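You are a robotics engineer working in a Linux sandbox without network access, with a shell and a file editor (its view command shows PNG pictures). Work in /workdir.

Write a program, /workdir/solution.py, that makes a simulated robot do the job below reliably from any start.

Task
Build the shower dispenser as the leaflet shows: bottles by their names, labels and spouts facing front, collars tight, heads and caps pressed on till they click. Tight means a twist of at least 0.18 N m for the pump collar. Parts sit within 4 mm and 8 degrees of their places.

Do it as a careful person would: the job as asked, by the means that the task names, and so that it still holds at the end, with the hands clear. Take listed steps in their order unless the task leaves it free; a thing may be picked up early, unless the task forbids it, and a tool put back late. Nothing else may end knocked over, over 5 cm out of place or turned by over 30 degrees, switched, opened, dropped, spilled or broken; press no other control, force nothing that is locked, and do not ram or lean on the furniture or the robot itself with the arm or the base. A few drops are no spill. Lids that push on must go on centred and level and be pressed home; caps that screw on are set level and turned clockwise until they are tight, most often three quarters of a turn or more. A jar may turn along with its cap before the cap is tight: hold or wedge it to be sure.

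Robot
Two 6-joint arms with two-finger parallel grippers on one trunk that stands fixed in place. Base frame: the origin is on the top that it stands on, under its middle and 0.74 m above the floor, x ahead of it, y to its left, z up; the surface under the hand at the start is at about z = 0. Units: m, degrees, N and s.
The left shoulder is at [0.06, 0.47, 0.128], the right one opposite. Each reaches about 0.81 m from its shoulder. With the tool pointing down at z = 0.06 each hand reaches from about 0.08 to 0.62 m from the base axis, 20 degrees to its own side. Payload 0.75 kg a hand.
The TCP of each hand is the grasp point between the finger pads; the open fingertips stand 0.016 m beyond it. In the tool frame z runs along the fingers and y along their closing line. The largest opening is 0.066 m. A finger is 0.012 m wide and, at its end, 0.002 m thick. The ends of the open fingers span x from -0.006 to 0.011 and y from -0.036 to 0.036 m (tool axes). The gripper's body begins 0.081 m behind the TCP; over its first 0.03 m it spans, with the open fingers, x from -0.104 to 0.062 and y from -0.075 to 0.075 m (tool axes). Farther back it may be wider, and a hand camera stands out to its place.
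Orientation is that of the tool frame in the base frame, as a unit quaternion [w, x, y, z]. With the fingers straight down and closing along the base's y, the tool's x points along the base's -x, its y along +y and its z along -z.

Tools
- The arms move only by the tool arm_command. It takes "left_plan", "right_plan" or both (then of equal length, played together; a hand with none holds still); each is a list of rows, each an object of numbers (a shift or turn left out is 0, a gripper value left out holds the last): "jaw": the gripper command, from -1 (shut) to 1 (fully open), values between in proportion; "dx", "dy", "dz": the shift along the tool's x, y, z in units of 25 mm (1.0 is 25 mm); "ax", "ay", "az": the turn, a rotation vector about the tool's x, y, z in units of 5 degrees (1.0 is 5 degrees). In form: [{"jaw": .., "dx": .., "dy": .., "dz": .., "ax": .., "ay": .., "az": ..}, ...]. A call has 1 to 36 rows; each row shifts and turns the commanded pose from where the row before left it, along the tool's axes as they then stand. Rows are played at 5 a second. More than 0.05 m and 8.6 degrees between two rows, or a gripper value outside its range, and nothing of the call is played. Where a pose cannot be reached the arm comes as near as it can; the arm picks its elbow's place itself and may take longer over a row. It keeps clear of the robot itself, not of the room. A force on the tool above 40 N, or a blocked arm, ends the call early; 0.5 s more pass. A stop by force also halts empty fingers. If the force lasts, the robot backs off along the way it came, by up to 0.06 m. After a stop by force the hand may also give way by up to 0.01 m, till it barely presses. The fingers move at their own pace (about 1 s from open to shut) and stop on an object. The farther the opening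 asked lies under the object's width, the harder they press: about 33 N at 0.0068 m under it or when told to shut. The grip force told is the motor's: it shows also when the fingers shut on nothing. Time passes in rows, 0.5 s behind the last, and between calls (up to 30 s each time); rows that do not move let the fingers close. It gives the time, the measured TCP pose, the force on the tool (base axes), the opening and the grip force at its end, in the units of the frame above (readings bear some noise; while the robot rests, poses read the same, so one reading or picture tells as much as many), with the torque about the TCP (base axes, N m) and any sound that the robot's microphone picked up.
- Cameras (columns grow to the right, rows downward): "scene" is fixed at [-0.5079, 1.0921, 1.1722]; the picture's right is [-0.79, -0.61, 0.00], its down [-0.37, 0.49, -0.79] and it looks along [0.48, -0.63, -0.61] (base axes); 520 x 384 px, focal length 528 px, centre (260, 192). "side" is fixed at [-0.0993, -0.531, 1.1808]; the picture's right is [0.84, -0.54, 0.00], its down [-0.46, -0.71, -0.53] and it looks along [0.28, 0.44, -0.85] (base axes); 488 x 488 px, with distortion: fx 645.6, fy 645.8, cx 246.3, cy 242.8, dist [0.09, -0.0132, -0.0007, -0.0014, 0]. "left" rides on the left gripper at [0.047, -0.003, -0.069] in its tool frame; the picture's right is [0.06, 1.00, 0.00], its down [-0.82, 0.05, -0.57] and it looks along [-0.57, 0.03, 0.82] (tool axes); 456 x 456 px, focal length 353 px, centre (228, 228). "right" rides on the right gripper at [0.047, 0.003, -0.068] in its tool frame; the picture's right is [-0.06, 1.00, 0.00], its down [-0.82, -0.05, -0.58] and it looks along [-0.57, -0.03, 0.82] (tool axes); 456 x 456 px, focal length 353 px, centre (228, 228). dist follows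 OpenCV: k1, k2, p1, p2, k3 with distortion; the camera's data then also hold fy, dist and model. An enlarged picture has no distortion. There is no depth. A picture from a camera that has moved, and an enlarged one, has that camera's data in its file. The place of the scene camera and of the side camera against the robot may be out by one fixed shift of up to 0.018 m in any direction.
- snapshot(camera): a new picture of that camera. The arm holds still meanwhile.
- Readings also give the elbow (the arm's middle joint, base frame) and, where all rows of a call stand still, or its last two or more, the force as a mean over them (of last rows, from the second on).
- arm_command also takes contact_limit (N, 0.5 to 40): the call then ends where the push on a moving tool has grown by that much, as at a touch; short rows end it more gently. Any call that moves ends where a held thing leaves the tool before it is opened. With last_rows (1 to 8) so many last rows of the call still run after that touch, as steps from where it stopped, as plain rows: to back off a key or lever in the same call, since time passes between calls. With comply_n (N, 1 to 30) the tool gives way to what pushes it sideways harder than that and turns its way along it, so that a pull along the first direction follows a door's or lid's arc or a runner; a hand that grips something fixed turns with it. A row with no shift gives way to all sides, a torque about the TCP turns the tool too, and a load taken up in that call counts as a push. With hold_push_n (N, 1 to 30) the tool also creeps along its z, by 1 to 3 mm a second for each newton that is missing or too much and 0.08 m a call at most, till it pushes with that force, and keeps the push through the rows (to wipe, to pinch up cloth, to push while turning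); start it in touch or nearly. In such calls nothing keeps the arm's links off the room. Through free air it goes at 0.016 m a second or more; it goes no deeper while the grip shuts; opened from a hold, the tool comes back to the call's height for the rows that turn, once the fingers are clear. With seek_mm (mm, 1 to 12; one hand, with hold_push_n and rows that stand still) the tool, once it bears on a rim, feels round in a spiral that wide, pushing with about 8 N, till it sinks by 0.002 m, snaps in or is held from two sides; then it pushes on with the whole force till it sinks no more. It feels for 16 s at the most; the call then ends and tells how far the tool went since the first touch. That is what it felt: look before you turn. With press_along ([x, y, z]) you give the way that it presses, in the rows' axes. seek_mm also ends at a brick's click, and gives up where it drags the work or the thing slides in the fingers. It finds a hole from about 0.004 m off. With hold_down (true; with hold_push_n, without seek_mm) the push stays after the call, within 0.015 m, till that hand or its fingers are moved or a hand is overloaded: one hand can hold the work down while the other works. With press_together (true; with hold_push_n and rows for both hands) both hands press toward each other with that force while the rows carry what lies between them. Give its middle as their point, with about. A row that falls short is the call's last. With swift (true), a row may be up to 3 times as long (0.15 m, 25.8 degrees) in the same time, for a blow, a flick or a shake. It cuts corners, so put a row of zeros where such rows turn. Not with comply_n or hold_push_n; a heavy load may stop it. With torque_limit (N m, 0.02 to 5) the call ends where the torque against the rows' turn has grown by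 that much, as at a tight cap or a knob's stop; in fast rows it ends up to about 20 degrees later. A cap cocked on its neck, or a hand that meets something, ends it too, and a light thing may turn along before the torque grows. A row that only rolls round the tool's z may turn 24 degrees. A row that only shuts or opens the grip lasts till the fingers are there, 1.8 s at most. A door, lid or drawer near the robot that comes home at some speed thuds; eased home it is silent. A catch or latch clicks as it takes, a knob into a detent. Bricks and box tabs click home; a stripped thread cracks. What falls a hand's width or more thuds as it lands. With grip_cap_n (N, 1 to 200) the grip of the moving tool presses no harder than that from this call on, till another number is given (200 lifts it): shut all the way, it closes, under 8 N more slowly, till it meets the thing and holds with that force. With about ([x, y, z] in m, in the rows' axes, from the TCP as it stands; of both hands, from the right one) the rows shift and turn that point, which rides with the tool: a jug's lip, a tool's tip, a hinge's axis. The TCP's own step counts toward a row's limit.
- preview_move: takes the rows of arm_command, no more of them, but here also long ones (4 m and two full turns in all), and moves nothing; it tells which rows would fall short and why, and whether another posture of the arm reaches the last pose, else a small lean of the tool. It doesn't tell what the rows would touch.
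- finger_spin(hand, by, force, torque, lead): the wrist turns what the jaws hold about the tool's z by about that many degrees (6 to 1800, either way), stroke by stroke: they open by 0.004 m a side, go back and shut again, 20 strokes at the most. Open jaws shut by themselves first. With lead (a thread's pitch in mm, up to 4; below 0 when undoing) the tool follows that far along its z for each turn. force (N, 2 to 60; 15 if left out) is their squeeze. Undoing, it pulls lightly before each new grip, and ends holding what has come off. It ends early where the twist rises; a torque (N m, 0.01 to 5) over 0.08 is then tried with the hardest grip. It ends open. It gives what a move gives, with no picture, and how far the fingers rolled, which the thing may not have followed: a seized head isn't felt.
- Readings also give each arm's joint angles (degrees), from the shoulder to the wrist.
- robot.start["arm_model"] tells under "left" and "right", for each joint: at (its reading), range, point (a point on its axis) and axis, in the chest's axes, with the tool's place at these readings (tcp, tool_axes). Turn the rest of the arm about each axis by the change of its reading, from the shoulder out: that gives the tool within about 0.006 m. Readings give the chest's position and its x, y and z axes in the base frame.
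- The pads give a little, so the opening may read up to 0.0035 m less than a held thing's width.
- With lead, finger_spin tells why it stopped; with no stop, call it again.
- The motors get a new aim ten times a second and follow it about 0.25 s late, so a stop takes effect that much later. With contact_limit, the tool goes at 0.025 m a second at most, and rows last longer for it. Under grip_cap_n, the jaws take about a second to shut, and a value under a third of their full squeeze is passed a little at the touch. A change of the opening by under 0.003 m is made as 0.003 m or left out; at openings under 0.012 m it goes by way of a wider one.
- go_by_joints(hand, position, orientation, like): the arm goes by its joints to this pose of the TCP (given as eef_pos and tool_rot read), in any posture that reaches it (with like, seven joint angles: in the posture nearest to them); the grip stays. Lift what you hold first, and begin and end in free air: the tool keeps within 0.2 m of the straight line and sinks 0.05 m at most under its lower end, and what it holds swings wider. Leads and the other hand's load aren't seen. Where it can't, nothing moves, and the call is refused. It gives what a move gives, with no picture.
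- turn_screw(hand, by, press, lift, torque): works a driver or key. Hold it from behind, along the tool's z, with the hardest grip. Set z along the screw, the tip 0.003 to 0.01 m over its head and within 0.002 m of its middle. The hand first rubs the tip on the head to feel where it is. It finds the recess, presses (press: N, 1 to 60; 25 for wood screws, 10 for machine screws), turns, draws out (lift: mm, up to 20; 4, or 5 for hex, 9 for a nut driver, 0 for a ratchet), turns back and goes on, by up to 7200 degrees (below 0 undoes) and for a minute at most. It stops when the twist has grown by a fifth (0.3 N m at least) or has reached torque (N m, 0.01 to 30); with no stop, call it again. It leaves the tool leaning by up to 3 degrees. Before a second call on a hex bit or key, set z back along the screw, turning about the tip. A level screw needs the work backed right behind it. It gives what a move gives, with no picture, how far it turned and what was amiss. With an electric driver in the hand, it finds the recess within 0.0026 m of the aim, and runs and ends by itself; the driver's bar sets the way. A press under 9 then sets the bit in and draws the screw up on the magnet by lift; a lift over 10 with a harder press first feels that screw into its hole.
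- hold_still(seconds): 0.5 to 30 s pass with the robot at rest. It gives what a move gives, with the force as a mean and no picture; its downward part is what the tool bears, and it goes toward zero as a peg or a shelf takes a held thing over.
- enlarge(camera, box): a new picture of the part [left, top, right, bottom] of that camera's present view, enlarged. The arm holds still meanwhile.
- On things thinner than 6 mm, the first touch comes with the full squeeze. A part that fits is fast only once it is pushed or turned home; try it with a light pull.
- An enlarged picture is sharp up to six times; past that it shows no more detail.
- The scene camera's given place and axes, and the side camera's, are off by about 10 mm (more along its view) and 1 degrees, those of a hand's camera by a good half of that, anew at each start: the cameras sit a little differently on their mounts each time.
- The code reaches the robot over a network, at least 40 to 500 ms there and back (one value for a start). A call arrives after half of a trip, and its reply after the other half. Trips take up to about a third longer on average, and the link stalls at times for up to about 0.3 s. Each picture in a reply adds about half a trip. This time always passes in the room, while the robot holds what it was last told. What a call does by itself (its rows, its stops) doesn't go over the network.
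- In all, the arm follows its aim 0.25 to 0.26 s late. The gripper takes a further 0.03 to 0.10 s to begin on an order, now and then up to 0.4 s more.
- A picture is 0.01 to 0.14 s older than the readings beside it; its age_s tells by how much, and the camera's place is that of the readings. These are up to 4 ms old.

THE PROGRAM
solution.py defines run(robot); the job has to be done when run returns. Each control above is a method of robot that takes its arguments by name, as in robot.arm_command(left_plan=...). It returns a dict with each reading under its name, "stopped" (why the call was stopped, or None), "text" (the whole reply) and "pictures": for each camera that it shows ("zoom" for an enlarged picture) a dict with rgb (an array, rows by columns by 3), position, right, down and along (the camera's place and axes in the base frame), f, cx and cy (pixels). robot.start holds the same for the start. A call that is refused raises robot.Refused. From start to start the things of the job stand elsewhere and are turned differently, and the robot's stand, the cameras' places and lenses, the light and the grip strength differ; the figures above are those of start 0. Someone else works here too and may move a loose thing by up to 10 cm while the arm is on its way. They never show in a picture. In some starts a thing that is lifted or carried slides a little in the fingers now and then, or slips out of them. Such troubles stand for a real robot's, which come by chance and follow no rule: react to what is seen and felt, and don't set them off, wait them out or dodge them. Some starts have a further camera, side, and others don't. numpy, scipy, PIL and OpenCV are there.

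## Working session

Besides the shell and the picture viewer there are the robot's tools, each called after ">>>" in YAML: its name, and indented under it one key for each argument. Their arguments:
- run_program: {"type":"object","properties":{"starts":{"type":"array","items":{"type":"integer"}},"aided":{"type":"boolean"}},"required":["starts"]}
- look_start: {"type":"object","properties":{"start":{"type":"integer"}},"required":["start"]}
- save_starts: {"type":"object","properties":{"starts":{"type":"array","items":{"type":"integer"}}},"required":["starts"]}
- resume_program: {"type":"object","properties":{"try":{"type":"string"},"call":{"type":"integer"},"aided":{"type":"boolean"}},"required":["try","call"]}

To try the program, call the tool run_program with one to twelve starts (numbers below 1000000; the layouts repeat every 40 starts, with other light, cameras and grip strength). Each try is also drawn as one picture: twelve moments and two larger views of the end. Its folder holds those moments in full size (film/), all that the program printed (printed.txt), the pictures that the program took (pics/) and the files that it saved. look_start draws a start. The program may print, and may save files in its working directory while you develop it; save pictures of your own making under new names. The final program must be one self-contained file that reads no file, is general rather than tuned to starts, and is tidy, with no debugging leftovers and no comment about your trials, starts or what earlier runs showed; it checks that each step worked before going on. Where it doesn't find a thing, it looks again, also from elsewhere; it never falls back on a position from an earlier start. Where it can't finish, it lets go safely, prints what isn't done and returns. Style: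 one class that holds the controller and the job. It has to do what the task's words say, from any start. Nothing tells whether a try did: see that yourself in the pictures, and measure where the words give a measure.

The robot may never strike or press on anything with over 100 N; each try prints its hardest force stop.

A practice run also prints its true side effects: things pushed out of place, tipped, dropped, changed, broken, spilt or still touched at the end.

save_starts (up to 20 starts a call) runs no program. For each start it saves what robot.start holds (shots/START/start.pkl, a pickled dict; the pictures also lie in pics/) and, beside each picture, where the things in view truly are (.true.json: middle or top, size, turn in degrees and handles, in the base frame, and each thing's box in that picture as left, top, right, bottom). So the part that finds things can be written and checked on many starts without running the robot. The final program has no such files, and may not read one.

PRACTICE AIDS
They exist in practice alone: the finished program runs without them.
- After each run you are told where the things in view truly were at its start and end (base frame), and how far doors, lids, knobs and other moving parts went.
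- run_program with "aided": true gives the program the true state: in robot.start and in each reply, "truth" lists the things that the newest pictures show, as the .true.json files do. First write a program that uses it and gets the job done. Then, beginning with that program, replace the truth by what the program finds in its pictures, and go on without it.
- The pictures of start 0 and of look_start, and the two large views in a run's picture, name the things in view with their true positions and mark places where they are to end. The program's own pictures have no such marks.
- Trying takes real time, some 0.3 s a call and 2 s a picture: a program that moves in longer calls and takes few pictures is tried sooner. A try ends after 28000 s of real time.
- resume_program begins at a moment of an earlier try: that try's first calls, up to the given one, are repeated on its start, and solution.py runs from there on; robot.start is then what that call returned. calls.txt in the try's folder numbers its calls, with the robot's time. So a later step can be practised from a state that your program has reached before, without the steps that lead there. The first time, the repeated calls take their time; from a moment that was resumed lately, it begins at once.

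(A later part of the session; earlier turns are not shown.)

```bash
cd /workdir && cat src/35_motion.py src/37_planning.py
```

```text
# ------------------------------------------------------------------ motion

OPEN, JAW_ROOM = 0.066, 0.016
JITTER = np.array([0.06, 0.05, 0.08, 0.2, 0.2, 0.2])  # degrees of change that do not count as a move
# The robot stops solving for its joints once it is near; a shiver of the wrist makes it finish.
SHIVER = [{"az": 0.15}, {"az": -0.3}, {"az": 0.15}]
REST = [{"dz": 0.0}]
STIFFNESS = np.array([0.72, 4.0, 8.0, 1.0, 1.7, 0.3])  # N m per degree, for each joint


def make_arm(name, start):
    side = 1 if name == "left" else -1
    pose = read_pose(start, name)
    arm = Record(name=name, side=side, shoulder=np.array([0.06, 0.47 * side, 0.128]),
                 mount=inverse(pose) @ camera_frame(start["pictures"][name]), error=0 * ERROR_SPREAD,
                 sightings=[], direction=np.zeros(6), bias=np.zeros(6), opening=OPEN, held=None,
                 parked=False)
    arm.q = arm.command = backward(at(*-arm.shoulder) @ pose)
    return arm


def lead(q, direction):
    """Degrees by which each joint's command must lead it, against gravity and friction."""
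    upper, fore = np.sin(np.radians([q[1] + CRANK, q[1] + q[2]]))
    gravity = np.array([0, -1.0 * (upper + 0.6 * fore), -0.35 * fore, 0, 0, 0])
    return gravity + direction * [0.07, 0.62 + 0.5 * upper, 0.26, 0.03, 0.08, 0.0]


def outlook(arm, inward, radius, height, lean=0.0):
    """Posture with the arm swung inward by so many degrees and the hand looking outward."""
    swing = -arm.side * inward
    return backward(turn(2, swing) @ hand_pose((radius, 0, height - arm.shoulder[2]), 0, lean))


def straight(arm, start, end):
    """Postures that take the tool along a line."""
    step = untwist(inverse(start) @ end)
    count = 2 + int(norm(step[:3]) / 0.02)
    return [motor_angles(arm, start @ twist(step * t)) for t in np.linspace(0, 1, count)[1:]]


def paced(way, speed):
    """One posture per row along a way, easing in and out."""
    way = np.array(way)
    steps = np.diff(way, axis=0)
    effort = []
    for q, step in zip(way, steps):
        rates = [untwist(inverse(forward(q + t * step)) @ forward(q + (t + 0.01) * step)) * 100
                 for t in (0, 0.5, 1)]
        effort.append(max(max(norm(rate[:3]) * 5 / speed, norm(rate[3:]) / 0.11) for rate in rates))
    marks = np.cumsum([0] + effort)
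    count = int(marks[-1]) + 2
    pace = np.r_[0.5, np.ones(count - 2), 0.5]
    return np.array([np.interp(np.cumsum(pace) * marks[-1] / pace.sum(), marks, joint)
                     for joint in way.T]).T


def row(start, end):
    step = untwist(inverse(forward(start)) @ forward(end))
    values = np.r_[step[:3] / 0.025, np.degrees(step[3:]) / 5]
    return dict(zip(("dx", "dy", "dz", "ax", "ay", "az"), values.tolist()))


def short_rows(start, end):
    """Rows from one posture to another, none of them longer than a row may be."""
    step = untwist(inverse(forward(start)) @ forward(end))
    if norm(step[:3]) < 0.048 and math.degrees(norm(step[3:])) < 8.3:
        return [row(start, end)]
    return short_rows(start, (start + end) / 2) + short_rows((start + end) / 2, end)


def gaze(arm, target, roll, lean, distance, lowest, aim=27):
    """A posture from which the camera sees target, aim degrees off the line of the fingers."""
    toward = bearing(target - arm.shoulder)
    sight = arm.mount[:3, 3] + distance * turn(1, -aim)[:3, 2]
    for more in range(0, 70, 3):
        pose = hand_pose(target, toward + roll, lean + more, toward) @ at(*-sight)
        pose[2, 3] = max(pose[2, 3], lowest)
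        if within_reach(motor_angles(arm, pose)):
            return motor_angles(arm, pose)
    return None


# ---------------------------------------------------------------- planning

# Balls (x, y, z, radius in the tool's frame) that amply cover the hand's rail, cameras and wrist.
HAND_BALLS = np.array([*[(x, y, -0.1, 0.026) for x in (-0.012, 0.012) for y in np.linspace(-0.06, 0.06, 7)],
                       (0.052, 0, -0.08, 0.022), (0.045, 0, -0.105, 0.026), (-0.045, 0, -0.12, 0.031),
                       (-0.08, 0, -0.12, 0.038), (0, 0, -0.15, 0.05), (0, 0, -0.2, 0.046)])
PADS = np.array([0.0033, 0, 0.0113])  # where the fingers hold a part, in the tool's frame
TIPS = FINGER_TIP.mean(0) * [1, 0, 1]


def grasp(kind, heading, lean):
    """The tool's pose in the frame of a part; at heading 0 the fingers close along its x."""
    pads = kind.tip + 0.005 * (math.cos(math.radians(lean)) + abs(math.sin(math.radians(lean))))
    return hand_pose((0, 0, pads), heading + 90, lean) @ at(*-PADS)


def poke(arm, point):
    """The most upright pose of the tool that has the tips of the shut fingers on a point."""
    toward = bearing(point - arm.shoulder)
    for lean in range(0, 45, 3):
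        pose = hand_pose(point, toward + 90 * arm.side, lean, toward) @ at(*-TIPS)
        if motor_angles(arm, at(z=0.03) @ pose)[2] > 42:
            break
    return pose


def arm_balls(arm, q, opening):
    """Balls that cover the forearm, the hand and its fingers, in the room."""
    balls = [HAND_BALLS]
    for side in (1, -1):
        tip, root = finger_corners(opening, side)
        balls += [np.c_[tip + t * (root - tip), np.zeros(4)] for t in (0, 0.2, 0.45, 0.7, 1)]
        balls += [[(0, side * (opening / 2 + 0.016), z, 0.024)] for z in (-0.05, -0.072)]
    balls = np.vstack(balls)
    balls[:, :3] = apply(tool_pose(arm, q), balls[:, :3])
    elbow = (stand_pose(arm, arm.error) @ elbow_pose(q + arm.error[OFFSETS]))[:3, 3]
    return np.vstack([balls, np.linspace(balls[len(HAND_BALLS) - 1], [*elbow, 0.046], 7)[1:]])


def clearances(obstacles, balls):
    """For each set of balls, its least distance from the obstacles."""
    flat = np.reshape(balls, (-1, 4))
    gaps = np.ones(len(flat))
    for form, pose in obstacles:
        points = apply(inverse(pose), flat[:, :3])
        near = ((points > form.bounds[0] - 0.08) & (points < form.bounds[1] + 0.08)).all(1)
        gaps[near] = np.minimum(gaps[near], distance(form, points[near]) - flat[near, 3])
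    return gaps.reshape(len(balls), -1).min(1) if len(balls) else gaps


def holds(arms, kind, pose, lift, obstacles):
    """The ways to hold a part that stands at pose and to lift it, the best of each sort.

    A part that is taken by a hold of one sort can be set down by any other of that sort.
    """
    found = []
    for arm, heading, lean in itertools.product(arms, kind.headings, range(-40, 41, 10)):
        if norm(pose[:2, 3] - arm.shoulder[:2]) < 0.75:
            tool = pose @ grasp(kind, heading, lean)
            low = motor_angles(arm, tool)
            if within_reach(low) and within_reach(high := motor_angles(arm, at(z=lift) @ tool)):
                strain = (max(0, 55 - high[2], low[2] - 140) / 30 + abs(low[3]) / 150
                          + max(0, 35 - low[4]) / 20 + max(0, abs(low[5]) - 130) / 60)
                found.append(Record(arm=arm, heading=heading, lean=lean, q=low, cost=(lean / 30) ** 2 + strain,
                                    sort=(arm.name, heading % kind.period, lean), allowed=None))
    gaps = clearances(obstacles, [arm_balls(hold.arm, hold.q, kind.width + JAW_ROOM) for hold in found])
    for hold, gap in zip(found, gaps):
        hold.cost += (max(0, 0.008 - gap) / 0.004) ** 2 if gap > 0.001 else np.inf
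    return {hold.sort: hold for hold in sorted(found, key=lambda hold: -hold.cost) if hold.cost < np.inf}


def pairs(first, second):
    """All pairs of holds of one sort with their cost, the cheapest first."""
    return sorted(((first[sort].cost + second[sort].cost, first[sort], second[sort])
                   for sort in first if sort in second), key=lambda pair: pair[0])


def free_spots(arms, kind, obstacles):
    """Poses in which a part could be put down on the table between the arms, the handiest first."""
    yaws = range(0, min(kind.period, 360), 45)
    spots = [at(x, y, 0, yaw) for x in np.arange(0.1, 0.45, 0.04) for y in np.arange(-0.32, 0.33, 0.04)
             for yaw in yaws]
    body = filling(kind.form, 0.008)
    gaps = clearances(obstacles, [np.c_[apply(spot, body), np.zeros(len(body))] for spot in spots])
    ranks = [max(norm(spot[:2, 3] - arm.shoulder[:2]) for arm in arms) - 2 * min(gap, 0.06)
             for spot, gap in zip(spots, gaps)]
    return [spots[i] for i in np.argsort(ranks) if gaps[i] > 0.025]


def gaps_along(arm, postures, obstacles):
    """For each posture, the least distance of the arm and its load from the obstacles."""
    return clearances(obstacles, [
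        np.vstack([arm_balls(arm, q, arm.opening), np.pad(apply(tool_pose(arm, q), load(arm)), [(0, 0), (0, 1)])])
        for q in postures])


def load(arm):
    """Points that cover what an arm holds, in the tool's frame."""
    if not arm.held:
        return np.zeros((0, 3))
    spans = [np.linspace(low, high, 2 + int((high - low) / 0.012)) for low, high in arm.held.kind.form.bounds.T]
    return apply(arm.held.in_hand, np.reshape(np.meshgrid(*spans), (3, -1)).T)


def raised(arm, q, height):
    """Postures that take the tool straight up to a height, as far as the arm allows."""
    tool = tool_pose(arm, q)
    way = straight(arm, tool, at(z=max(height - tool[2, 3], 0)) @ tool)
    return [np.clip(posture, LOWEST, HIGHEST) for posture in way]


def route(arm, goal, obstacles):
    """A way from the arm's posture to another: up, across and down, clear of the obstacles."""
    hang = load(arm)[:, 2].max(initial=TIPS[2])
    across = apart(tool_pose(arm, arm.q), tool_pose(arm, goal)) + 0.002 * abs(goal - arm.q)[3:].max()
    scored = []
    for height, tuck in itertools.product((0, 0.14, 0.2, 0.25, 0.3), (0, 0.5)):
        if height or across < 0.06:
            up, down = raised(arm, arm.q, height + hang), raised(arm, goal, height + hang)[::-1]
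            middle = (up[-1] + down[0]) / 2
            middle[[1, 2, 4]] += tuck * (outlook(arm, 0, 0.25, min(height + hang, 0.32)) - middle)[[1, 2, 4]]
            way = [*up, middle, *down, goal]
            steps = [*up, *np.linspace(up[-1], middle, 12), *np.linspace(middle, down[0], 12), *down]
            gaps = gaps_along(arm, steps, obstacles)
            risk = ((0.03 - gaps[len(up):-len(down)]).clip(0) / 0.01) ** 2
            scored.append((risk.max() + 10 * (gaps.min() < 0.002) + 3 * height + tuck, way))
            if scored[-1][0] < 3 * height + tuck + 0.1:
                break
    return min(scored, key=lambda item: item[0])[1]
```

```bash
cd /workdir && cat src/40_job.py
```

```text
# --------------------------------------------------------------------- job

THREAD_PITCH, TIGHT = 0.003, 0.26  # m per turn; N m over the twist of free running
NUDGES = [(0, 0), (0, 0), (0.0015, 0), (-0.0015, 0), (0, 0.0015), (0, -0.0015)]


class Builder:
    """Drives the arms and builds the dispenser. A step that fails raises RuntimeError."""

    def __init__(self, robot):
        self.robot = robot
        self.reading = robot.start
        self.arms = [make_arm(name, robot.start) for name in ("left", "right")]
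        self.fixtures = [(MAST, np.eye(4))] + [(ARM_FOOT, at(*arm.shoulder[:2])) for arm in self.arms]
        self.base = np.eye(4)
        self.views, self.parts, self.sounds = [], [], []

    # -- moving

    def send(self, arm, rows, may_stop=False, **options):
        """Play rows; tells whether they ran to their end."""
        for first in range(0, len(rows), 36):
            plan = {arm.name + "_plan": rows[first:first + 36]}
            self.note(self.robot.arm_command(**plan, **options))
            stopped = self.reading["stopped"]
            if stopped:
                arm.command = arm.q
            if arm.held and (arm.opening < arm.held.kind.width - 0.005 or "left the tool" in (stopped or "")):
                part, arm.held = arm.held, None
                part.pose, part.lost = self.tool(arm) @ part.in_hand, True
                raise RuntimeError(f"the {part.kind.name} slipped out of the fingers")
            if stopped and not may_stop:
                raise RuntimeError(stopped)
            if stopped:
                return False
        return True

    def note(self, reading):
        self.reading = reading
        if reading.get("heard"):
            self.sounds.append(str(reading["heard"]))
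        for arm in self.arms:
            arm.q = backward(at(*-arm.shoulder) @ read_pose(reading, arm.name))
            arm.opening = reading[arm.name + "_gripper_width"]

    def clicked(self, since):
        """Whether something has snapped home, and not come off again, after so many sounds."""
        sounds = " ".join(self.sounds[since:])
        return max(sounds.rfind("snap"), sounds.rfind("click")) > sounds.rfind("pop")

    def tool(self, arm):
        return tool_pose(arm, arm.q)

    def follow(self, arm, way, speed=0.17, ending=REST, learn=0.7, **options):
        """Move through postures; what is missed at the end corrects the commands that follow."""
        rows, last = [], arm.q
        for q in paced([arm.q, *way], speed):
            moved = abs(q - last) > JITTER
            arm.direction = np.where(moved, np.sign(q - last), arm.direction)
            last = np.where(moved, q, last)
            command = q + arm.bias + lead(q, arm.direction)
            rows += short_rows(arm.command, command)
            arm.command = command
        done = self.send(arm, rows + ending, **options)
        if done:
            arm.bias = (arm.bias + learn * (way[-1] - arm.q).clip(-1.5, 1.5)).clip(-4, 4)
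        return done

    def glide(self, arm, pose, speed=0.06, **options):
        return self.follow(arm, straight(arm, self.tool(arm), pose), speed, SHIVER + REST, **options)

    def settle(self, arm, pose, tolerance=0.0006):
        for _ in range(4):
            self.glide(arm, pose)
            if norm((self.tool(arm) - pose)[:3, 3] * [1, 1, 0.4]) < tolerance:
                break

    def travel(self, arm, q):
        self.make_room(arm)
        arm.parked = False
        self.follow(arm, route(arm, q, self.obstacles()))

    def make_room(self, arm):
        self.park(self.arms[arm is self.arms[0]])

    def park(self, arm):
        """Take an arm out of the way; it ends on a pose given outright, from which later rows count."""
        if not arm.parked:
            q = outlook(arm, 15, 0.2, 0.28)
            self.follow(arm, route(arm, q, self.obstacles()))
            pose = at(*arm.shoulder) @ forward(q)
            quaternion = np.roll(Rotation.from_matrix(pose[:3, :3]).as_quat(), 1)
            self.note(self.robot.go_by_joints(hand=arm.name, position=pose[:3, 3].tolist(),
                                              orientation=quaternion.tolist()))
            arm.command, arm.bias, arm.parked = q, np.zeros(6), True

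    def set_jaw(self, arm, opening, force=200):
        self.send(arm, [{"jaw": float(np.clip(2 * opening / OPEN - 1, -1, 1))}], grip_cap_n=force)

    def nearer_arm(self, pose):
        return min(self.arms, key=lambda arm: norm(pose[:2, 3] - arm.shoulder[:2]))

    # -- looking

    def obstacles(self, *without):
        hidden_parts = [arm.held for arm in self.arms] + list(without)
        return self.fixtures + [(BASE, self.base)] + [
            (part.kind.form, part.pose) for part in self.parts
            if not part.lost and not any(part is other for other in hidden_parts)]

    def seated(self):
        return [part for part in self.parts if part.seat is not None]

    def assembly(self):
        return joined([(BASE, np.zeros(3))] + [(part.kind.form, part.seat[:3, 3]) for part in self.seated()])

    def look(self, arm):
        picture = self.robot.snapshot(camera=arm.name)["pictures"][arm.name]
        return make_view(arm, picture, arm.opening)

    def look_from(self, arm, postures):
        """Views from postures that lie high over everything."""
        views = []
        for q in postures:
            if q is not None:
                if views or not self.parts:
                    self.follow(arm, [q])
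                else:
                    self.travel(arm, q)
                views.append(self.look(arm))
        return views

    def survey(self, arm):
        """Look over the arm's side of the table, and learn the arm's errors from the base."""
        arm.parked = False
        views = self.look_from(arm, [outlook(arm, inward, 0.17, 0.3, -8) for inward in (-12, 25, 62, 100)]
                               + [outlook(arm, inward, 0.33, 0.3) for inward in (85, 65)])
        arm.sightings = [sight_fingers(arm, views)]
        calibrate(arm, self.base)
        guess, view = spot_base([place_view(view) for view in views[-2:]])
        if arm is self.arms[0]:
            self.base = guess
        target = guess[:3, 3] + [-0.02, 0, 0.02]
        close = self.look_from(arm, [
            gaze(arm, target, arm.side * roll, lean, distance, 0.2)
            for roll, lean, distance in ((150, 20, 0.33), (80, 10, 0.33), (0, 0, 0.31),
                                         (0, 25, 0.4), (-80, 10, 0.33), (-155, 35, 0.36))])
        for rough, batch in ((True, [view] + close), (False, views + close)):
            fits = [sight_base(view, spot_base([view])[0] if rough else self.base, rough) for view in batch]
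            arm.sightings[1:] = [sighting(view.q, view, found) for view, found in zip(batch, fits)
                                 if found.quality > 0.55 and found.count > 130]
            calibrate(arm, self.base)
            if arm is self.arms[0]:
                self.base = at(*-arm.error[STAND][:2]) @ self.base
            calibrate(arm, self.base)
            for view in views + close:
                place_view(view)
        self.views += views + close
        self.views += self.look_from(arm, [outlook(arm, inward, 0.31, 0.3) for inward in (42, 20, -2)])
        self.park(arm)

    def prepare(self):
        for arm in self.arms:
            self.park(arm)
        for arm in self.arms:
            self.survey(arm)
        shift = np.mean([arm.error[STAND] for arm in self.arms], 0) * [1, 1, 0]
        self.base = at(*-shift) @ self.base
        for arm in self.arms:
            calibrate(arm, self.base)
        for view in self.views:
            place_view(view)

    def scan(self):
        """Fresh views of the whole table, from other places than the survey's."""
        return [view for arm in self.arms for view in self.look_from(
            arm, [outlook(arm, inward, 0.2, 0.3) for inward in (-20, 10, 45, 80, 105)]
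            + [outlook(arm, inward, 0.42, 0.28, 10) for inward in (75, 55, 35, 15)])]

    def look_around(self, arm, pose, rolls=(-70, 0, 70)):
        target = pose[:3, 3] * [1, 1, 0]
        return self.look_from(arm, [gaze(arm, target, roll, 0, 0.38, 0.22, 22) for roll in rolls])

    def take_stock(self):
        """Find everything on the table, the large things first."""
        for kind in (LEAFLET_STAND, PUMP_RACK, SHOWER_GEL, SHAMPOO, CONDITIONER, LOCK_BAR, DRIP_GRID,
                     PUMP_COLLAR, PUMP_HEAD, LOCK_CAP):
            count = len(kind.seats) or 1
            poses = find(self.views, kind, self.obstacles(), count)
            if len(poses) < count:
                self.views = self.scan()
                poses += find(self.views, kind, self.obstacles() + [(kind.form, pose) for pose in poses],
                              count - len(poses))
            for pose in poses + [None] * (count - len(poses)):
                self.parts.append(make_part(kind, pose))
            if kind is PUMP_RACK:
                rack = self.parts[-1]
                self.parts += [make_part(SOAP_PUMP, None if rack.lost else rack.pose @ hole, rack, hole)
                               for hole in RACK_HOLES]
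        for part in self.parts:
            if part.kind.form is BOTTLE and not part.lost:
                self.read_label(part, self.views)

    def read_label(self, part, views):
        """Turn a bottle's pose so that its front is the side with the label."""
        arm, views, tried = self.nearer_arm(part.pose), list(views), []
        target = apply(part.pose, (0, 0, 0.045))
        rolls = [wrap(bearing((part.pose @ side)[:, 0]) - bearing(target - arm.shoulder)) for side in SIDES]
        while True:
            marks = label_marks(views, part.pose, self.obstacles(part))
            if marks.max() > 0.5 or (marks.max() >= 0 and (marks < -0.25).sum() == 3):
                break
            untried = [(aside, side) for aside in (0, 35, -35) for side in np.argsort(np.abs(rolls))
                       if (aside, side) not in tried and (marks[side] >= -0.25 or marks.max() < 0)]
            if not untried:
                break
            aside, side = untried[0]
            tried.append(untried[0])
            roll = np.clip(wrap(rolls[side] + aside), -160, 160)
            views += self.look_from(arm, [gaze(arm, target, roll, 0, 0.24, 0.18, 30)])
        part.pose = part.pose @ SIDES[marks.argmax()]

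    def search(self, part):
        """Find a thing that is not where it was: first near there, then anywhere."""
        thing = part.rack or part
        pumps = [other for other in self.parts if other.rack is thing]
        others, poses = self.obstacles(thing, *pumps), []
        if thing.pose is not None:
            views = self.look_around(self.nearer_arm(thing.pose), thing.pose)
            region = np.clip(thing.pose[:2, 3] + [[-0.28], [0.28]], *TABLE)
            poses = views and find(views, thing.kind, others, 1, region)
        if not poses:
            views = self.scan()
            poses = find(views, thing.kind, others)
        if not poses:
            raise RuntimeError(f"the {thing.kind.name} is not to be seen")
        if pumps and thing.pose is not None and poses[0][:3, 0] @ thing.pose[:3, 0] < 0:
            poses[0] = poses[0] @ turn(2, 180)
        part.vouched = thing.pose is not None and apart(poses[0], thing.pose) < 0.004
        thing.pose, thing.lost = poses[0], False
        for pump in pumps:
            pump.pose, pump.lost = thing.pose @ pump.hole, False
        if thing.kind.form is BOTTLE:
            self.read_label(thing, views)

    def move_base(self, pose):
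        self.base = at(*pose[:2, 3], 0, bearing(pose[:, 0]))
        for part in self.seated():
            part.pose = self.base @ part.seat

    def beside_base(self, arm):
        """All that may hide the dispenser from an arm's camera."""
        others = [item for item in self.obstacles(*self.seated()) if item[0] is not BASE]
        return others + ([(arm.held.kind.form, self.tool(arm) @ arm.held.in_hand)] if arm.held else [])

    def sight_dispenser(self, arm, view):
        """The base's pose as a view has it, or None if the view does not show it near its place."""
        form, others = self.assembly(), self.beside_base(arm)
        found = fit([view], form, self.base, (0.0015, 0.0015, 0.0007, 0.15, 0.15, 0.5), (8, 6, 4, 3, 3), others)
        if found.quality < 0.6:
            wider = refit(view, form, self.base, (0.006, 0.006, 0.0007, 0.15, 0.15, 3), others)
            agreed = apart(wider.pose, found.pose) < 0.003
            found = found if agreed else wider
            if found.quality < (0.38 if agreed else 0.55):
                return None
        if found.count > 150:
            self.move_base(found.pose)
        return found.pose

    def way_is_free(self, arm, shift):
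        way = [motor_angles(arm, at(*shift * t) @ self.tool(arm)) for t in np.linspace(0.2, 1, 5)]
        return within_reach(way[-1]) and gaps_along(arm, way, self.obstacles()).min() > 0.008

    def track_base(self, arm, view):
        """The base's pose from over a seat; the hand moves aside if it sees too little."""
        form, others, tool = self.assembly(), self.beside_base(arm), self.tool(arm)
        shifts = [turn(2, yaw)[:2, 0] * length for length in (0, 0.035, 0.07) for yaw in range(0, 360, 45)]
        shift = max((shift for shift in shifts if not shift.any() or self.way_is_free(arm, shift)),
                    key=lambda shift: min(160, len(visible_edges(view, form, at(*-shift) @ self.base,
                                                                 others).points)))
        if shift.any():
            self.glide(arm, at(*shift) @ tool)
            view = self.look(arm)
        return self.sight_dispenser(arm, view)

    def find_base(self, arm):
        """Look for the base from high up, after it has been moved."""
        form, found = self.assembly(), []
        for roll, lean in ((0, 10), (70, 10), (-70, 10), (0, 30)):
            q = gaze(arm, apply(self.base, (-0.02, 0, 0.04)), roll, lean, 0.38, 0.3, 18)
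            for view in self.look_from(arm, [q]):
                others = self.beside_base(arm)
                starts = slide(view, form, [at(x, y) @ self.base @ turn(2, yaw) for yaw in range(-36, 37, 3)
                                            for x in (-0.08, 0, 0.08) for y in (-0.08, 0, 0.08)],
                               np.eye(3)[:2], 0.04, others)
                found += [best_fit(view, form, [], start, (0.003, 0.003, 0.0007, 0.15, 0.15, 2), others)
                          for start in starts[:4]]
            best = max(found, key=lambda match: (match.quality - 0.4) * match.count, default=None)
            if best and best.quality > 0.5 and best.count > 150:
                return self.move_base(best.pose)
        raise RuntimeError("the base is not to be seen")

    def check_grip(self, arm, view):
        """See how the held part sits in the fingers; it may have slid or swung."""
        part, tool = arm.held, self.tool(arm)
< truncated lines 308-371 >
...and apart(part.pose, before) < 0.008

    def take(self, part, hold):
        """Grip a part and lift it. Tells whether it was still where the hold was planned for."""
        arm, kind = hold.arm, part.kind
        grip = grasp(kind, hold.heading, hold.lean)
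        clear = kind.form.bounds[1, 2] - kind.tip
        self.set_jaw(arm, OPEN)
        self.travel(arm, motor_angles(arm, part.pose @ grip @ at(z=-max(0.05, clear + 0.015))))
        for slack, back in ((0.004, min(clear, 0.03) + 0.006), (0.0015, 0.006)):
            if not self.still_there(self.look(arm), part, slack):
                return False
            if back < 0.01:
                self.set_jaw(arm, kind.width + JAW_ROOM)
            self.glide(arm, part.pose @ grip @ at(z=-back))
        if norm((self.tool(arm) - part.pose @ grip)[:3, 3]) > 0.012:
            raise RuntimeError(f"the fingers met something over the {kind.name}")
        self.settle(arm, part.pose @ grip, 0.0008)
        self.set_jaw(arm, kind.width - 0.01)
        view = self.look(arm)
        if not -0.004 < arm.opening - kind.width < 0.002 or (
                not part.vouched and abs(overhang(view, kind, part.pose, self.obstacles(part))) > 0.009):
            part.lost = True
            raise RuntimeError(f"the fingers did not close on the middle of the {kind.name}")
        missed = untwist(inverse(self.tool(arm)) @ part.pose @ grip) * [1, 0, 1, 0, 1, 0]
        part.in_hand, part.rack, part.vouched, arm.held = twist(missed) @ inverse(grip), None, False, part
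        self.check_grip(arm, view)
        for height in (0.008, kind.entry + 0.018):
            self.glide(arm, at(z=height) @ part.pose @ grip)
        return True

    def lower(self, arm, goal, top, bottom):
        """Lower the tool toward a pose in small steps; tells how high over it the tool came to rest."""
        aim = height = top
        while aim > bottom - 0.004 and height > bottom + 0.0003:
            aim -= 0.003 if aim - bottom < 0.035 else 0.006
            self.glide(arm, at(z=aim) @ goal, learn=0)
            before, height = height, self.tool(arm)[2, 3] - goal[2, 3]
            if height - aim > 0.0045 and before - height < 0.0012:
                break
        return height

    def let_go(self, arm, width):
        arm.held = None
        self.follow(arm, [arm.q], learn=0)
        self.set_jaw(arm, width + 0.01)
        self.glide(arm, self.tool(arm) @ at(z=-0.055))
        self.set_jaw(arm, OPEN)

    def put_down(self, arm, pose):
        """Stand the held part on the table, or hang a pump back in its rack."""
        part = arm.held
        top = 0.008 + FLANGE * (part.kind is SOAP_PUMP)
        self.travel(arm, motor_angles(arm, at(z=top + 0.02) @ pose @ inverse(part.in_hand)))
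        self.check_grip(arm, self.look(arm))
        self.settle(arm, at(z=top) @ pose @ inverse(part.in_hand), 0.001)
        self.lower(arm, pose @ inverse(part.in_hand), top, 0)
        part.pose = pose
        self.let_go(arm, part.kind.width)

    def aim(self, arm, seat, base):
        """The tool's pose that has the held part in its seat, from a fresh look at both."""
        part, view = arm.held, self.look(arm)
        self.check_grip(arm, view)
        if part.kind.clicks:
            mouth = detail(self.assembly(), seat[:3, 3] + [0, 0, part.kind.entry], 0.032)
            found = refit(view, mouth, base, (0.001, 0.001, 0.0003, 0, 0, 0), self.beside_base(arm))
            if found.quality > 0.5 and found.count > 12:
                base = found.pose
        return base @ seat @ inverse(part.in_hand)

    def insert(self, arm, seat):
        """Bring the held part down into a seat, as far as it goes without force."""
        part, kind = arm.held, arm.held.kind
        for searched in (False, True):
            self.travel(arm, motor_angles(arm, at(z=kind.lift) @ self.base @ seat @ inverse(part.in_hand)))
            view = self.look(arm)
            self.check_grip(arm, view)
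            base = self.track_base(arm, view)
            if base is not None or searched:
                break
            self.find_base(arm)
        base = self.base if base is None else base
        goal = base @ seat @ inverse(part.in_hand)
        self.glide(arm, at(z=kind.lift) @ goal)
        for nudge in NUDGES:
            self.glide(arm, at(z=kind.entry + 0.014) @ goal)
            goal = at(*nudge) @ self.aim(arm, seat, base)
            self.glide(arm, at(z=kind.entry + 0.009) @ goal)
            self.settle(arm, at(z=kind.entry + 0.005) @ goal)
            if self.lower(arm, goal, kind.entry + 0.005, kind.rest) < kind.rest + 0.003:
                return goal
        raise RuntimeError(f"the {kind.name} does not go into its seat")

    def push(self, arm, home, hardest):
        """Push straight down, harder and harder, toward a pose; tells whether something clicked."""
        since, drift = len(self.sounds), np.zeros(2)
        touch = at(z=self.tool(arm)[2, 3] - home[2, 3]) @ home
        for force in range(6, hardest + 1, 3):
            q = motor_angles(arm, at(*-drift) @ touch)
            q = q - np.degrees(jacobian(arm, q, PADS)[2]) * force / STIFFNESS
            went = self.follow(arm, [q], 0.03, learn=0, may_stop=True)
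            if self.clicked(since) or not went or self.tool(arm)[2, 3] < home[2, 3] - 0.003:
                break
            drift = (drift + 0.7 * (self.tool(arm) - touch)[:2, 3]).clip(-0.006, 0.006)
        return self.clicked(since)

    def press(self, part):
        """Press a cap or a head home with the tips of the shut fingers."""
        arm, kind, since = self.nearer_arm(part.pose), part.kind, len(self.sounds)
        top = (0, 0, kind.form.bounds[1, 2])
        self.set_jaw(arm, OPEN)
        self.travel(arm, motor_angles(arm, at(z=0.03) @ poke(arm, apply(part.pose, top))))
        found = refit(self.look(arm), kind.form, part.pose @ at(z=kind.rest),
                      (0.002, 0.002, 0.001, 2, 2, 3 * (kind.period > 90)), self.obstacles(part))
        if found.quality < 0.35:
            part.seat, part.lost = None, True
            raise RuntimeError(f"the {kind.name} is no longer on its seat")
        home = poke(arm, np.r_[apply(found.pose, top)[:2], apply(part.pose, top)[2]])
        self.set_jaw(arm, 0, 10)
        self.glide(arm, at(z=kind.rest + 0.011) @ home)
        self.settle(arm, at(z=kind.rest + 0.006) @ home)
        self.lower(arm, home, kind.rest + 0.006, 0)
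        part.fast = self.clicked(since) or self.push(arm, home, 54)
        self.follow(arm, [arm.q], learn=0)
        self.glide(arm, at(z=0.035) @ home)
        self.set_jaw(arm, OPEN)
        if not part.fast:
            raise RuntimeError(f"the {kind.name} did not click")

    def spin(self, arm, degrees, step, **options):
        """Turn the wrist clockwise, following the thread; tells the twist at the end."""
        count = max(1, round(degrees / step))
        for _ in range(count):
            arm.command = backward(forward(arm.command) @ at(z=THREAD_PITCH * step / 360, yaw=step))
        rows = [{"az": step / 5, "dz": THREAD_PITCH * step / 360 / 0.025}] * count
        self.send(arm, rows, may_stop=True, **options)
        return -self.tool(arm)[:3, 2] @ self.reading[arm.name + "_ft_torque"]

    def stroke(self, arm):
        """Turn the gripped collar as far as the wrist goes; tells whether it became tight."""
        running = [min(self.spin(arm, 2, 1), 0.1)]
        while arm.q[5] < 130 and arm.opening > PUMP_COLLAR.width - 0.004:
            twist_now = self.spin(arm, min(135 - arm.q[5], 72), 4, torque_limit=0.11)
            if self.reading["stopped"] or twist_now > np.median(running) + 0.08:
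                self.set_jaw(arm, 0)
                for _ in range(12):
                    if self.spin(arm, 2, 1) > np.median(running) + TIGHT:
                        return True
                return False
            running.append(twist_now)
        return False

    def tighten(self, part):
        """Screw a collar down, stroke by stroke, with the hand upright on its axis."""
        arm = self.nearer_arm(part.pose)
        centre = apply(part.pose, (0, 0, PUMP_COLLAR.rest))

        def posture(height):
            pose = hand_pose(centre + [0, 0, FINGER_TIP[0, 2] + height], bearing(centre - arm.shoulder))
            return np.r_[motor_angles(arm, pose)[:5], -155]

        self.travel(arm, posture(0.04))
        for _ in range(10):
            self.set_jaw(arm, 0.041)
            self.follow(arm, [posture(0.014)], ending=SHIVER + REST)
            found = refit(self.look(arm), COLLAR, at(*centre), (0.0015, 0.0015, 0.0015, 1, 1, 0),
                          self.obstacles(part))
            if found.quality < 0.4:
                raise RuntimeError("the collar is not on its neck")
            centre = apply(found.pose, (0, 0, 0.016)) - [0, 0, 0.016]
            self.settle(arm, tool_pose(arm, posture(0.002)), 0.0008)
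            self.set_jaw(arm, 0, 14)
            tight = self.stroke(arm)
            self.follow(arm, [arm.q], learn=0)
            self.set_jaw(arm, 0.041)
            self.glide(arm, self.tool(arm) @ at(z=-0.012))
            if tight:
                return self.let_go(arm, PUMP_COLLAR.width)
            centre[2] -= THREAD_PITCH * (arm.q[5] + 155) / 360
        raise RuntimeError("the collar does not get tight")

    def sits(self, arm, part):
        """Whether a part is seen where it was put; if it is not, its pose is corrected or it counts as lost."""
        view, kind, socket = self.look(arm), part.kind, inverse(self.base) @ part.pose
        base = self.sight_dispenser(arm, view)
        part.pose = (self.base if base is None else base) @ socket
        others = self.obstacles(part)
        found = refit(view, kind.form, part.pose, (0.002, 0.002, 0.002, 2, 2, 5 * (kind.period > 90)), others)
        off = untwist(inverse(part.pose @ at(z=kind.tip)) @ found.pose @ at(z=kind.tip))
        beside = [item for item in others if item[0] is not BASE]
        part.lost = found.quality < 0.3 or abs(overhang(view, kind, found.pose, beside)) > 0.009
        if part.lost or norm(off[:3]) > 0.0045 or math.degrees(norm(off[3:])) > 7:
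            part.pose = found.pose
            return False
        return True

    def bring(self, part, seat):
        """Take a part to its seat, by way of other places if need be."""
        kind = part.kind
        for _ in range(6):
            if part.lost:
                self.search(part)
            goal = self.base @ seat
            hold, turned, place = self.plan(part, goal)
            arm, socket = hold.arm, inverse(self.base) @ place
            if not self.take(part, hold):
                continue
            if place is not goal and kind is not SOAP_PUMP:
                self.put_down(arm, place @ turned)
                continue
            since = len(self.sounds)
            home = self.insert(arm, socket @ turned)
            part.fast = kind.clicks and (self.clicked(since) or kind is PUMP_HEAD and self.push(arm, home, 30))
            part.pose = self.base @ socket @ at(z=0 if part.fast else kind.rest)
            self.let_go(arm, kind.width)
            if not self.sits(arm, part) and not part.fast:
                raise RuntimeError(f"the {kind.name} does not sit in its place")
            if place is goal:
                part.seat, part.pose, part.lost = seat, self.base @ seat, False
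                return
        raise RuntimeError(f"the {kind.name} could not be taken")

    def free_hands(self):
        """After a mishap: back off, and stand down what is held."""
        for arm in self.arms:
            if arm.parked:
                continue
            part = arm.held
            if not part:
                self.set_jaw(arm, arm.opening + 0.008)
            self.glide(arm, at(z=0.04 + (part.kind.entry if part else 0)) @ self.tool(arm), learn=0, may_stop=True)
            arm.bias, arm.command = np.zeros(6), arm.q + lead(arm.q, arm.direction)
            if part:
                places = free_spots([arm], part.kind, self.obstacles())
                if part.kind is SOAP_PUMP:
                    places = [part.home.pose @ part.hole]
                for pose in (place @ turn(2, yaw) for place in places for yaw in range(0, 360, 30)):
                    q = motor_angles(arm, pose @ inverse(part.in_hand))
                    if within_reach(q) and 60 < q[2] < 138 and clearances(
                            self.obstacles(), [arm_balls(arm, q, arm.opening + JAW_ROOM)])[0] > 0.001:
                        self.put_down(arm, pose)
                        break
                else:
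                    raise RuntimeError(f"there is no room to put the {part.kind.name} down")

    def attempt(self, step, *arguments):
        for tries in range(5):
            try:
                if tries:
                    self.free_hands()
                return step(*arguments)
            except RuntimeError as trouble:
                if tries == 4:
                    raise
                print("Trying again:", trouble)

    def in_seat(self, seat):
        return next((part for part in self.parts if part.seat is seat), None)

    def fix(self, part, seat):
        if part.seat is None:
            self.bring(part, seat)
        if part.kind is PUMP_COLLAR:
            self.tighten(part)
        elif part.kind.clicks and not part.fast:
            self.press(part)
        part.fast = True

    def install(self, kind, seat):
        loose = [part for part in self.parts if part.kind is kind and part.seat is None]
        part = min(loose, key=lambda part: np.inf if part.lost else apart(part.pose, self.base @ seat))
        self.attempt(self.fix, part, seat)

    def check_labels(self):
        """Look at the bottles from the front, and turn any that shows no label there."""
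        arm, target = self.nearer_arm(self.base), apply(self.base, (-0.023, 0, 0.06))
        roll = wrap(bearing(self.base[:, 0]) - bearing(target - arm.shoulder))
        views = self.look_from(arm, [gaze(arm, target, roll, 0, 0.25, 0.2, 24)])
        for kind in BOTTLES:
            part = self.in_seat(kind.seats[0])
            if views and label_marks(views, part.pose, self.obstacles(part))[0] < -0.25:
                self.read_label(part, views)
                if part.pose[:3, 0] @ self.base[:3, 0] < 0.7:
                    part.seat = None
                    self.install(kind, kind.seats[0])

    def build(self):
        if not self.parts:
            self.prepare()
            self.take_stock()
        for kind in STEPS:
            for seat in kind.seats:
                if self.in_seat(seat) is None:
                    if kind is LOCK_BAR:
                        self.check_labels()
                    self.install(kind, seat)
        for arm in self.arms:
            self.park(arm)


def run(robot):
    try:
        Builder(robot).build()
    except RuntimeError as trouble:
        print("Not done:", trouble)
```

```bash
cd /workdir && cat dev/rig.py dev/build.py
```

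```text
"""development harness: call counting, checkpoints, logging (log.txt), marked shots"""
import pickle, sys, os, glob, time, traceback
import build; build.build()
from core import *
import core
np.set_printoptions(precision=4,suppress=True,linewidth=220)
KIND={k.name:k for k in STEPS+[PUMP_RACK,LEAFLET_STAND]}
TRUE={'drip grid':DRIP_GRID,'lock bar':LOCK_BAR,'shampoo dispenser bottle':SHAMPOO,'conditioner dispenser bottle':CONDITIONER,'shower gel dispenser bottle':SHOWER_GEL,'lock cap':LOCK_CAP,'soap pump':SOAP_PUMP,'pump collar':PUMP_COLLAR,'pump head':PUMP_HEAD}
TIPS_ONLY=True; START=int((os.getcwd().split('start')+['0'])[1].split('_')[0].split('/')[0] or 0)
LOG=[]; OUT=[sys.stdout]; JOB=[None]
def say(*a): print('#%d'%(JOB[0].robot.n if JOB[0] else 0),*a,file=OUT[0],flush=True)
def err(a,b): return np.r_[(a[:3,3]-b[:3,3])*1e3,untwist(a@inverse(b))[3:]*57.3].round(1)
def pos(P): return '(%.3f %.3f %.3f y%.0f t%.0f)'%(*P[:3,3],bearing(P[:,0]),tilt(P))
def mark(v,form,pose):
    if hasattr(v,'slim'): v.slim.setdefault('marks',[]).append((form,inverse(v.pose)@pose))
def spy(name,iv,iform,ipose):
    f=getattr(core,name)
    def g(*a,**k):
        r=f(*a,**k); who=sys._getframe(1).f_code.co_name
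        if JOB[0] and hasattr(Builder,who):
            v=a[iv][0] if isinstance(a[iv],list) else a[iv]; form=getattr(a[iform],'form',a[iform]); mark(v,form,r.pose)
            say('  ',who,name,err(r.pose,a[ipose]),'q%.2f n%d'%(r.quality,r.count),'c%.2f'%r.cover if hasattr(r,'cover') else '')
        return r
    setattr(core,name,g)
_oh=core.overhang
def oh(*a):
    r=_oh(*a)
    if JOB[0] and abs(r)>.003: say('   OVERHANG %.3f'%r)
    return r
core.overhang=oh
spy('fit',0,1,2); spy('refit',0,1,2); spy('examine',0,1,2)
class Proxy:
    def __init__(s,robot,n=0): s.r=robot; s.n=n; s.start=robot.start; s.Refused=robot.Refused; s.truth=robot.start.get('truth')
    def __getattr__(s,k):
        f=getattr(s.r,k)
        def g(**kw):
            r=f(**kw); s.n+=1
            if r.get('truth'): s.truth=r['truth']
            if r.get('pictures'): s.pic=list(r['pictures'].values())[0]
            if r.get('heard'): say('  HEARD',r['heard'],k)
            if r.get('stopped'): say('  STOP',r['stopped'][:110])
            if k=='arm_command' and 'short' in r['text']: say('  SHORT',[l for l in r['text'].split('\n') if 'short' in l][0][:200])
            return r
        return g
def slim(v):
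    if not hasattr(v,'slim'): v.slim=dict(arm=v.arm.name,pic={**v.pic,'rgb':cv2.imencode('.jpg',np.ascontiguousarray(v.pic['rgb'][...,::-1]),[1,97,cv2.IMWRITE_JPEG_SAMPLING_FACTOR,cv2.IMWRITE_JPEG_SAMPLING_FACTOR_444])[1]},opening=v.opening,truth=v.truth,n=v.n)
    return v.slim
def fat(job,d):
    pic=dict(d['pic'])
    if pic['rgb'].ndim<3: pic['rgb']=cv2.imdecode(pic['rgb'],1)[...,::-1]
    v=make_view([a for a in job.arms if a.name==d['arm']][0],pic,d['opening']); v.pic=pic; v.truth=d['truth']; v.n=d['n']; v.slim=d; return v
class Rig(Builder):
    def __init__(s,robot):
        super().__init__(Proxy(robot)); s.shots=[]; JOB[0]=s
    def note(s,r):
        super().note(r); LOG.append(dict(call=s.robot.n,t=r['time'],**{a.name:dict(q=a.q,c=a.command,b=a.bias,T=s.tool(a)[:3,3],w=a.opening,F=r[a.name+'_ft_force']+r[a.name+'_ft_torque']) for a in s.arms}))
    def look(s,arm):
        v=super().look(arm); v.pic=s.robot.pic; v.truth=s.robot.truth; v.n=s.robot.n; s.shots.append(slim(v)); return v
    def prepare(s):
        super().prepare(); say('base',pos(s.base),*[calibrate(a,s.base).round(1) for a in s.arms]); s.save('cal',True)
    def take_stock(s):
        super().take_stock(); say('stock',*[p.kind.name[-6:]+('LOST' if p.lost else pos(p.pose)) for p in s.parts])
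    def install(s,kind,seat):
        say('INSTALL',kind.name,'%.2f'%seat[1,3],'t%.0f'%s.reading['time']); s.save('%d'%s.robot.n); super().install(kind,seat)
    def fix(s,part,seat):
        try: super().fix(part,seat)
        except RuntimeError as e: say(' TROUBLE',e); raise
    def find_base(s,arm):
        say(' SEARCH base'); super().find_base(arm); say(' found',pos(s.base))
    def search(s,part):
        say(' SEARCH',part.kind.name); s.save('%d'%s.robot.n); super().search(part); say(' found',pos(part.pose))
    def plan(s,part,goal):
        r=super().plan(part,goal); h=r[0]; say(' plan',h.arm.name,h.heading,h.lean,'%.2f'%h.cost,h.q.round().astype(int),'' if r[2] is goal else 'RELAY '+pos(r[2])); return r
    def check_grip(s,arm,v):
        p=arm.held; o=p.in_hand; super().check_grip(arm,v); T=s.tool(arm); mark(v,p.kind.form,T@p.in_hand); c=at(z=p.kind.tip+.005); e=err(p.in_hand@c,o@c)
        say('   grip',e,'q%.2f'%best_fit(v,p.kind.form,[],T@p.in_hand,(1e-4,)*3+(.1,)*3).quality,'w%.4f'%arm.opening,'SLID'*int(abs(e).max()>3))
    def lower(s,arm,goal,top,bottom):
        e=err(s.tool(arm),goal); h=super().lower(arm,goal,top,bottom); say('   lower',e[:3],'->',err(s.tool(arm),goal),'BLOCKED'*int(h>bottom+.003)); return h
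    def push(s,arm,home,hardest):
        if arm.held and START%2==0 and TIPS_ONLY: return False
        n=s.robot.n; r=super().push(arm,home,hardest); say('   push','grip' if arm.held else 'tips',s.robot.n-n,err(s.tool(arm),home),s.reading[arm.name+'_ft_force'],r); return r
    def spin(s,arm,*a,**k):
        t=super().spin(arm,*a,**k); s.tw.append('%.0f:%.2f'%(arm.q[5],t)); return t
    def stroke(s,arm):
        s.tw=[]; r=super().stroke(arm); say('   stroke',*s.tw,'w%.4f'%arm.opening,r); return r
    def save(s,name,views=False):
        d={k:v for k,v in s.__dict__.items() if k not in('robot','views','shots')}; d['views']=[slim(v) for v in s.views if views]; d['n']=s.robot.n
        d['reading']={k:v for k,v in s.reading.items() if k!='pictures'}; pickle.dump(d,open(name+'.ck','wb'))
    def dump(s): pickle.dump(LOG,open('log.pkl','wb')); pickle.dump(s.shots,open('shots.pkl','wb')); s.save('end')
def load(f,robot=None):
    d=pickle.load(open(f,'rb')); s=Rig.__new__(Rig); s.__dict__.update(d); s.shots=[]; s.views=[fat(s,v) for v in d['views']]
    s.fixtures=[(MAST,np.eye(4))]+[(ARM_FOOT,at(*a.shoulder[:2])) for a in s.arms]
    for p in s.parts:
        p.kind=KIND[p.kind.name]
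        if p.seat is not None: p.seat=min(p.kind.seats,key=lambda x:apart(x,p.seat))
    if robot: s.robot=Proxy(robot,d['n']); JOB[0]=s
    return s
def verdict(T):
    """worst deviations from the finished dispenser (relative to the bar)"""
    if not T: return ''
    T=[t for t in T if t['name'] in TRUE]; bar=[t for t in T if t['name']=='lock bar']
    if not bar: return 'no bar'
    y0=(bar[0]['yaw']+180)%180-90; B=at(*bar[0]['centre'][:2],0,y0); bad=[]; worst=[0,0]
    for t in T:
        k=TRUE[t['name']]; c=k.form.bounds.mean(0); d=min(norm(apply(B@x,c)-t['centre']) for x in k.seats)*1e3
        a=max(abs((t['yaw']+90-y0+k.period/2)%k.period-k.period/2)*(k.period>90),t['tilt']); worst=np.maximum(worst,[d,a])
        if d>3.5 or a>6: bad.append('%s %.0fmm %.0fdeg'%(k.name,d,a))
    return '%d seen, worst %.1f mm %.0f deg; '%(len(T),*worst)+('OK' if not bad else 'BAD(%d) '%len(bad)+', '.join(bad[:3]))
def rundir(r): return glob.glob('/workdir/runs/'+r+'*')[0] if '_' not in r else '/workdir/runs/'+r.replace('_','_start')
def run(robot,ck=None):
    OUT[0]=open('log.txt','w'); t0=time.time(); j=load(rundir(ck[0])+'/%s.ck'%ck[1],robot) if ck else Rig(robot)
    try: j.build(); say('DONE'); print('DONE')
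    except RuntimeError as e: say('FAILED',e); print('FAILED',e)
    except Exception: say('CRASH',traceback.format_exc()); print('CRASH')
    finally: j.robot.snapshot(camera='scene'); say('VERDICT',verdict(j.robot.truth)); print(verdict(j.robot.truth)); j.dump(); say('real %.0f cpu %.0f'%(time.time()-t0,time.process_time()))
def draw(v,sh,M,z=2,im=None,col=(0,255,0),others=(),gamma=1):
    if im is None: im=cv2.resize((255*(v.pic['rgb'][...,::-1]/255.)**gamma).astype(np.uint8),None,fx=z,fy=z,interpolation=cv2.INTER_CUBIC)
    if sh is not None:
        for p in visible_edges(v,sh,M,others).where: cv2.circle(im,tuple(np.round(((p+.5)*z-.5)*16).astype(int).tolist()),14,col,-1,cv2.LINE_AA,4)
    return im
def sheet(ims,cols,f='/workdir/view/a.png'):
    ims=list(ims)
    while len(ims)%cols: ims.append(0*ims[0])
    cv2.imwrite(f,np.vstack([np.hstack(ims[i:i+cols]) for i in range(0,len(ims),cols)]))
def sub(f,*pairs):
    f=glob.glob('/workdir/src/'+f+'*')[0]; s=open(f).read()
    for a,b in zip(pairs[::2],pairs[1::2]):
        assert s.count(a)==1,(s.count(a),a); s=s.replace(a,b)
    open(f,'w').write(s)
import glob,os
def text(): return ''.join(open(f).read() for f in sorted(glob.glob('/workdir/src/*.py')))
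def build():
    t=text()
    if open('/workdir/dev/core.py').read()!=t: open('/tmp/core%d'%os.getpid(),'w').write(t); os.system('mv /tmp/core%d /workdir/dev/core.py'%os.getpid())
if __name__=='__main__': build()
```

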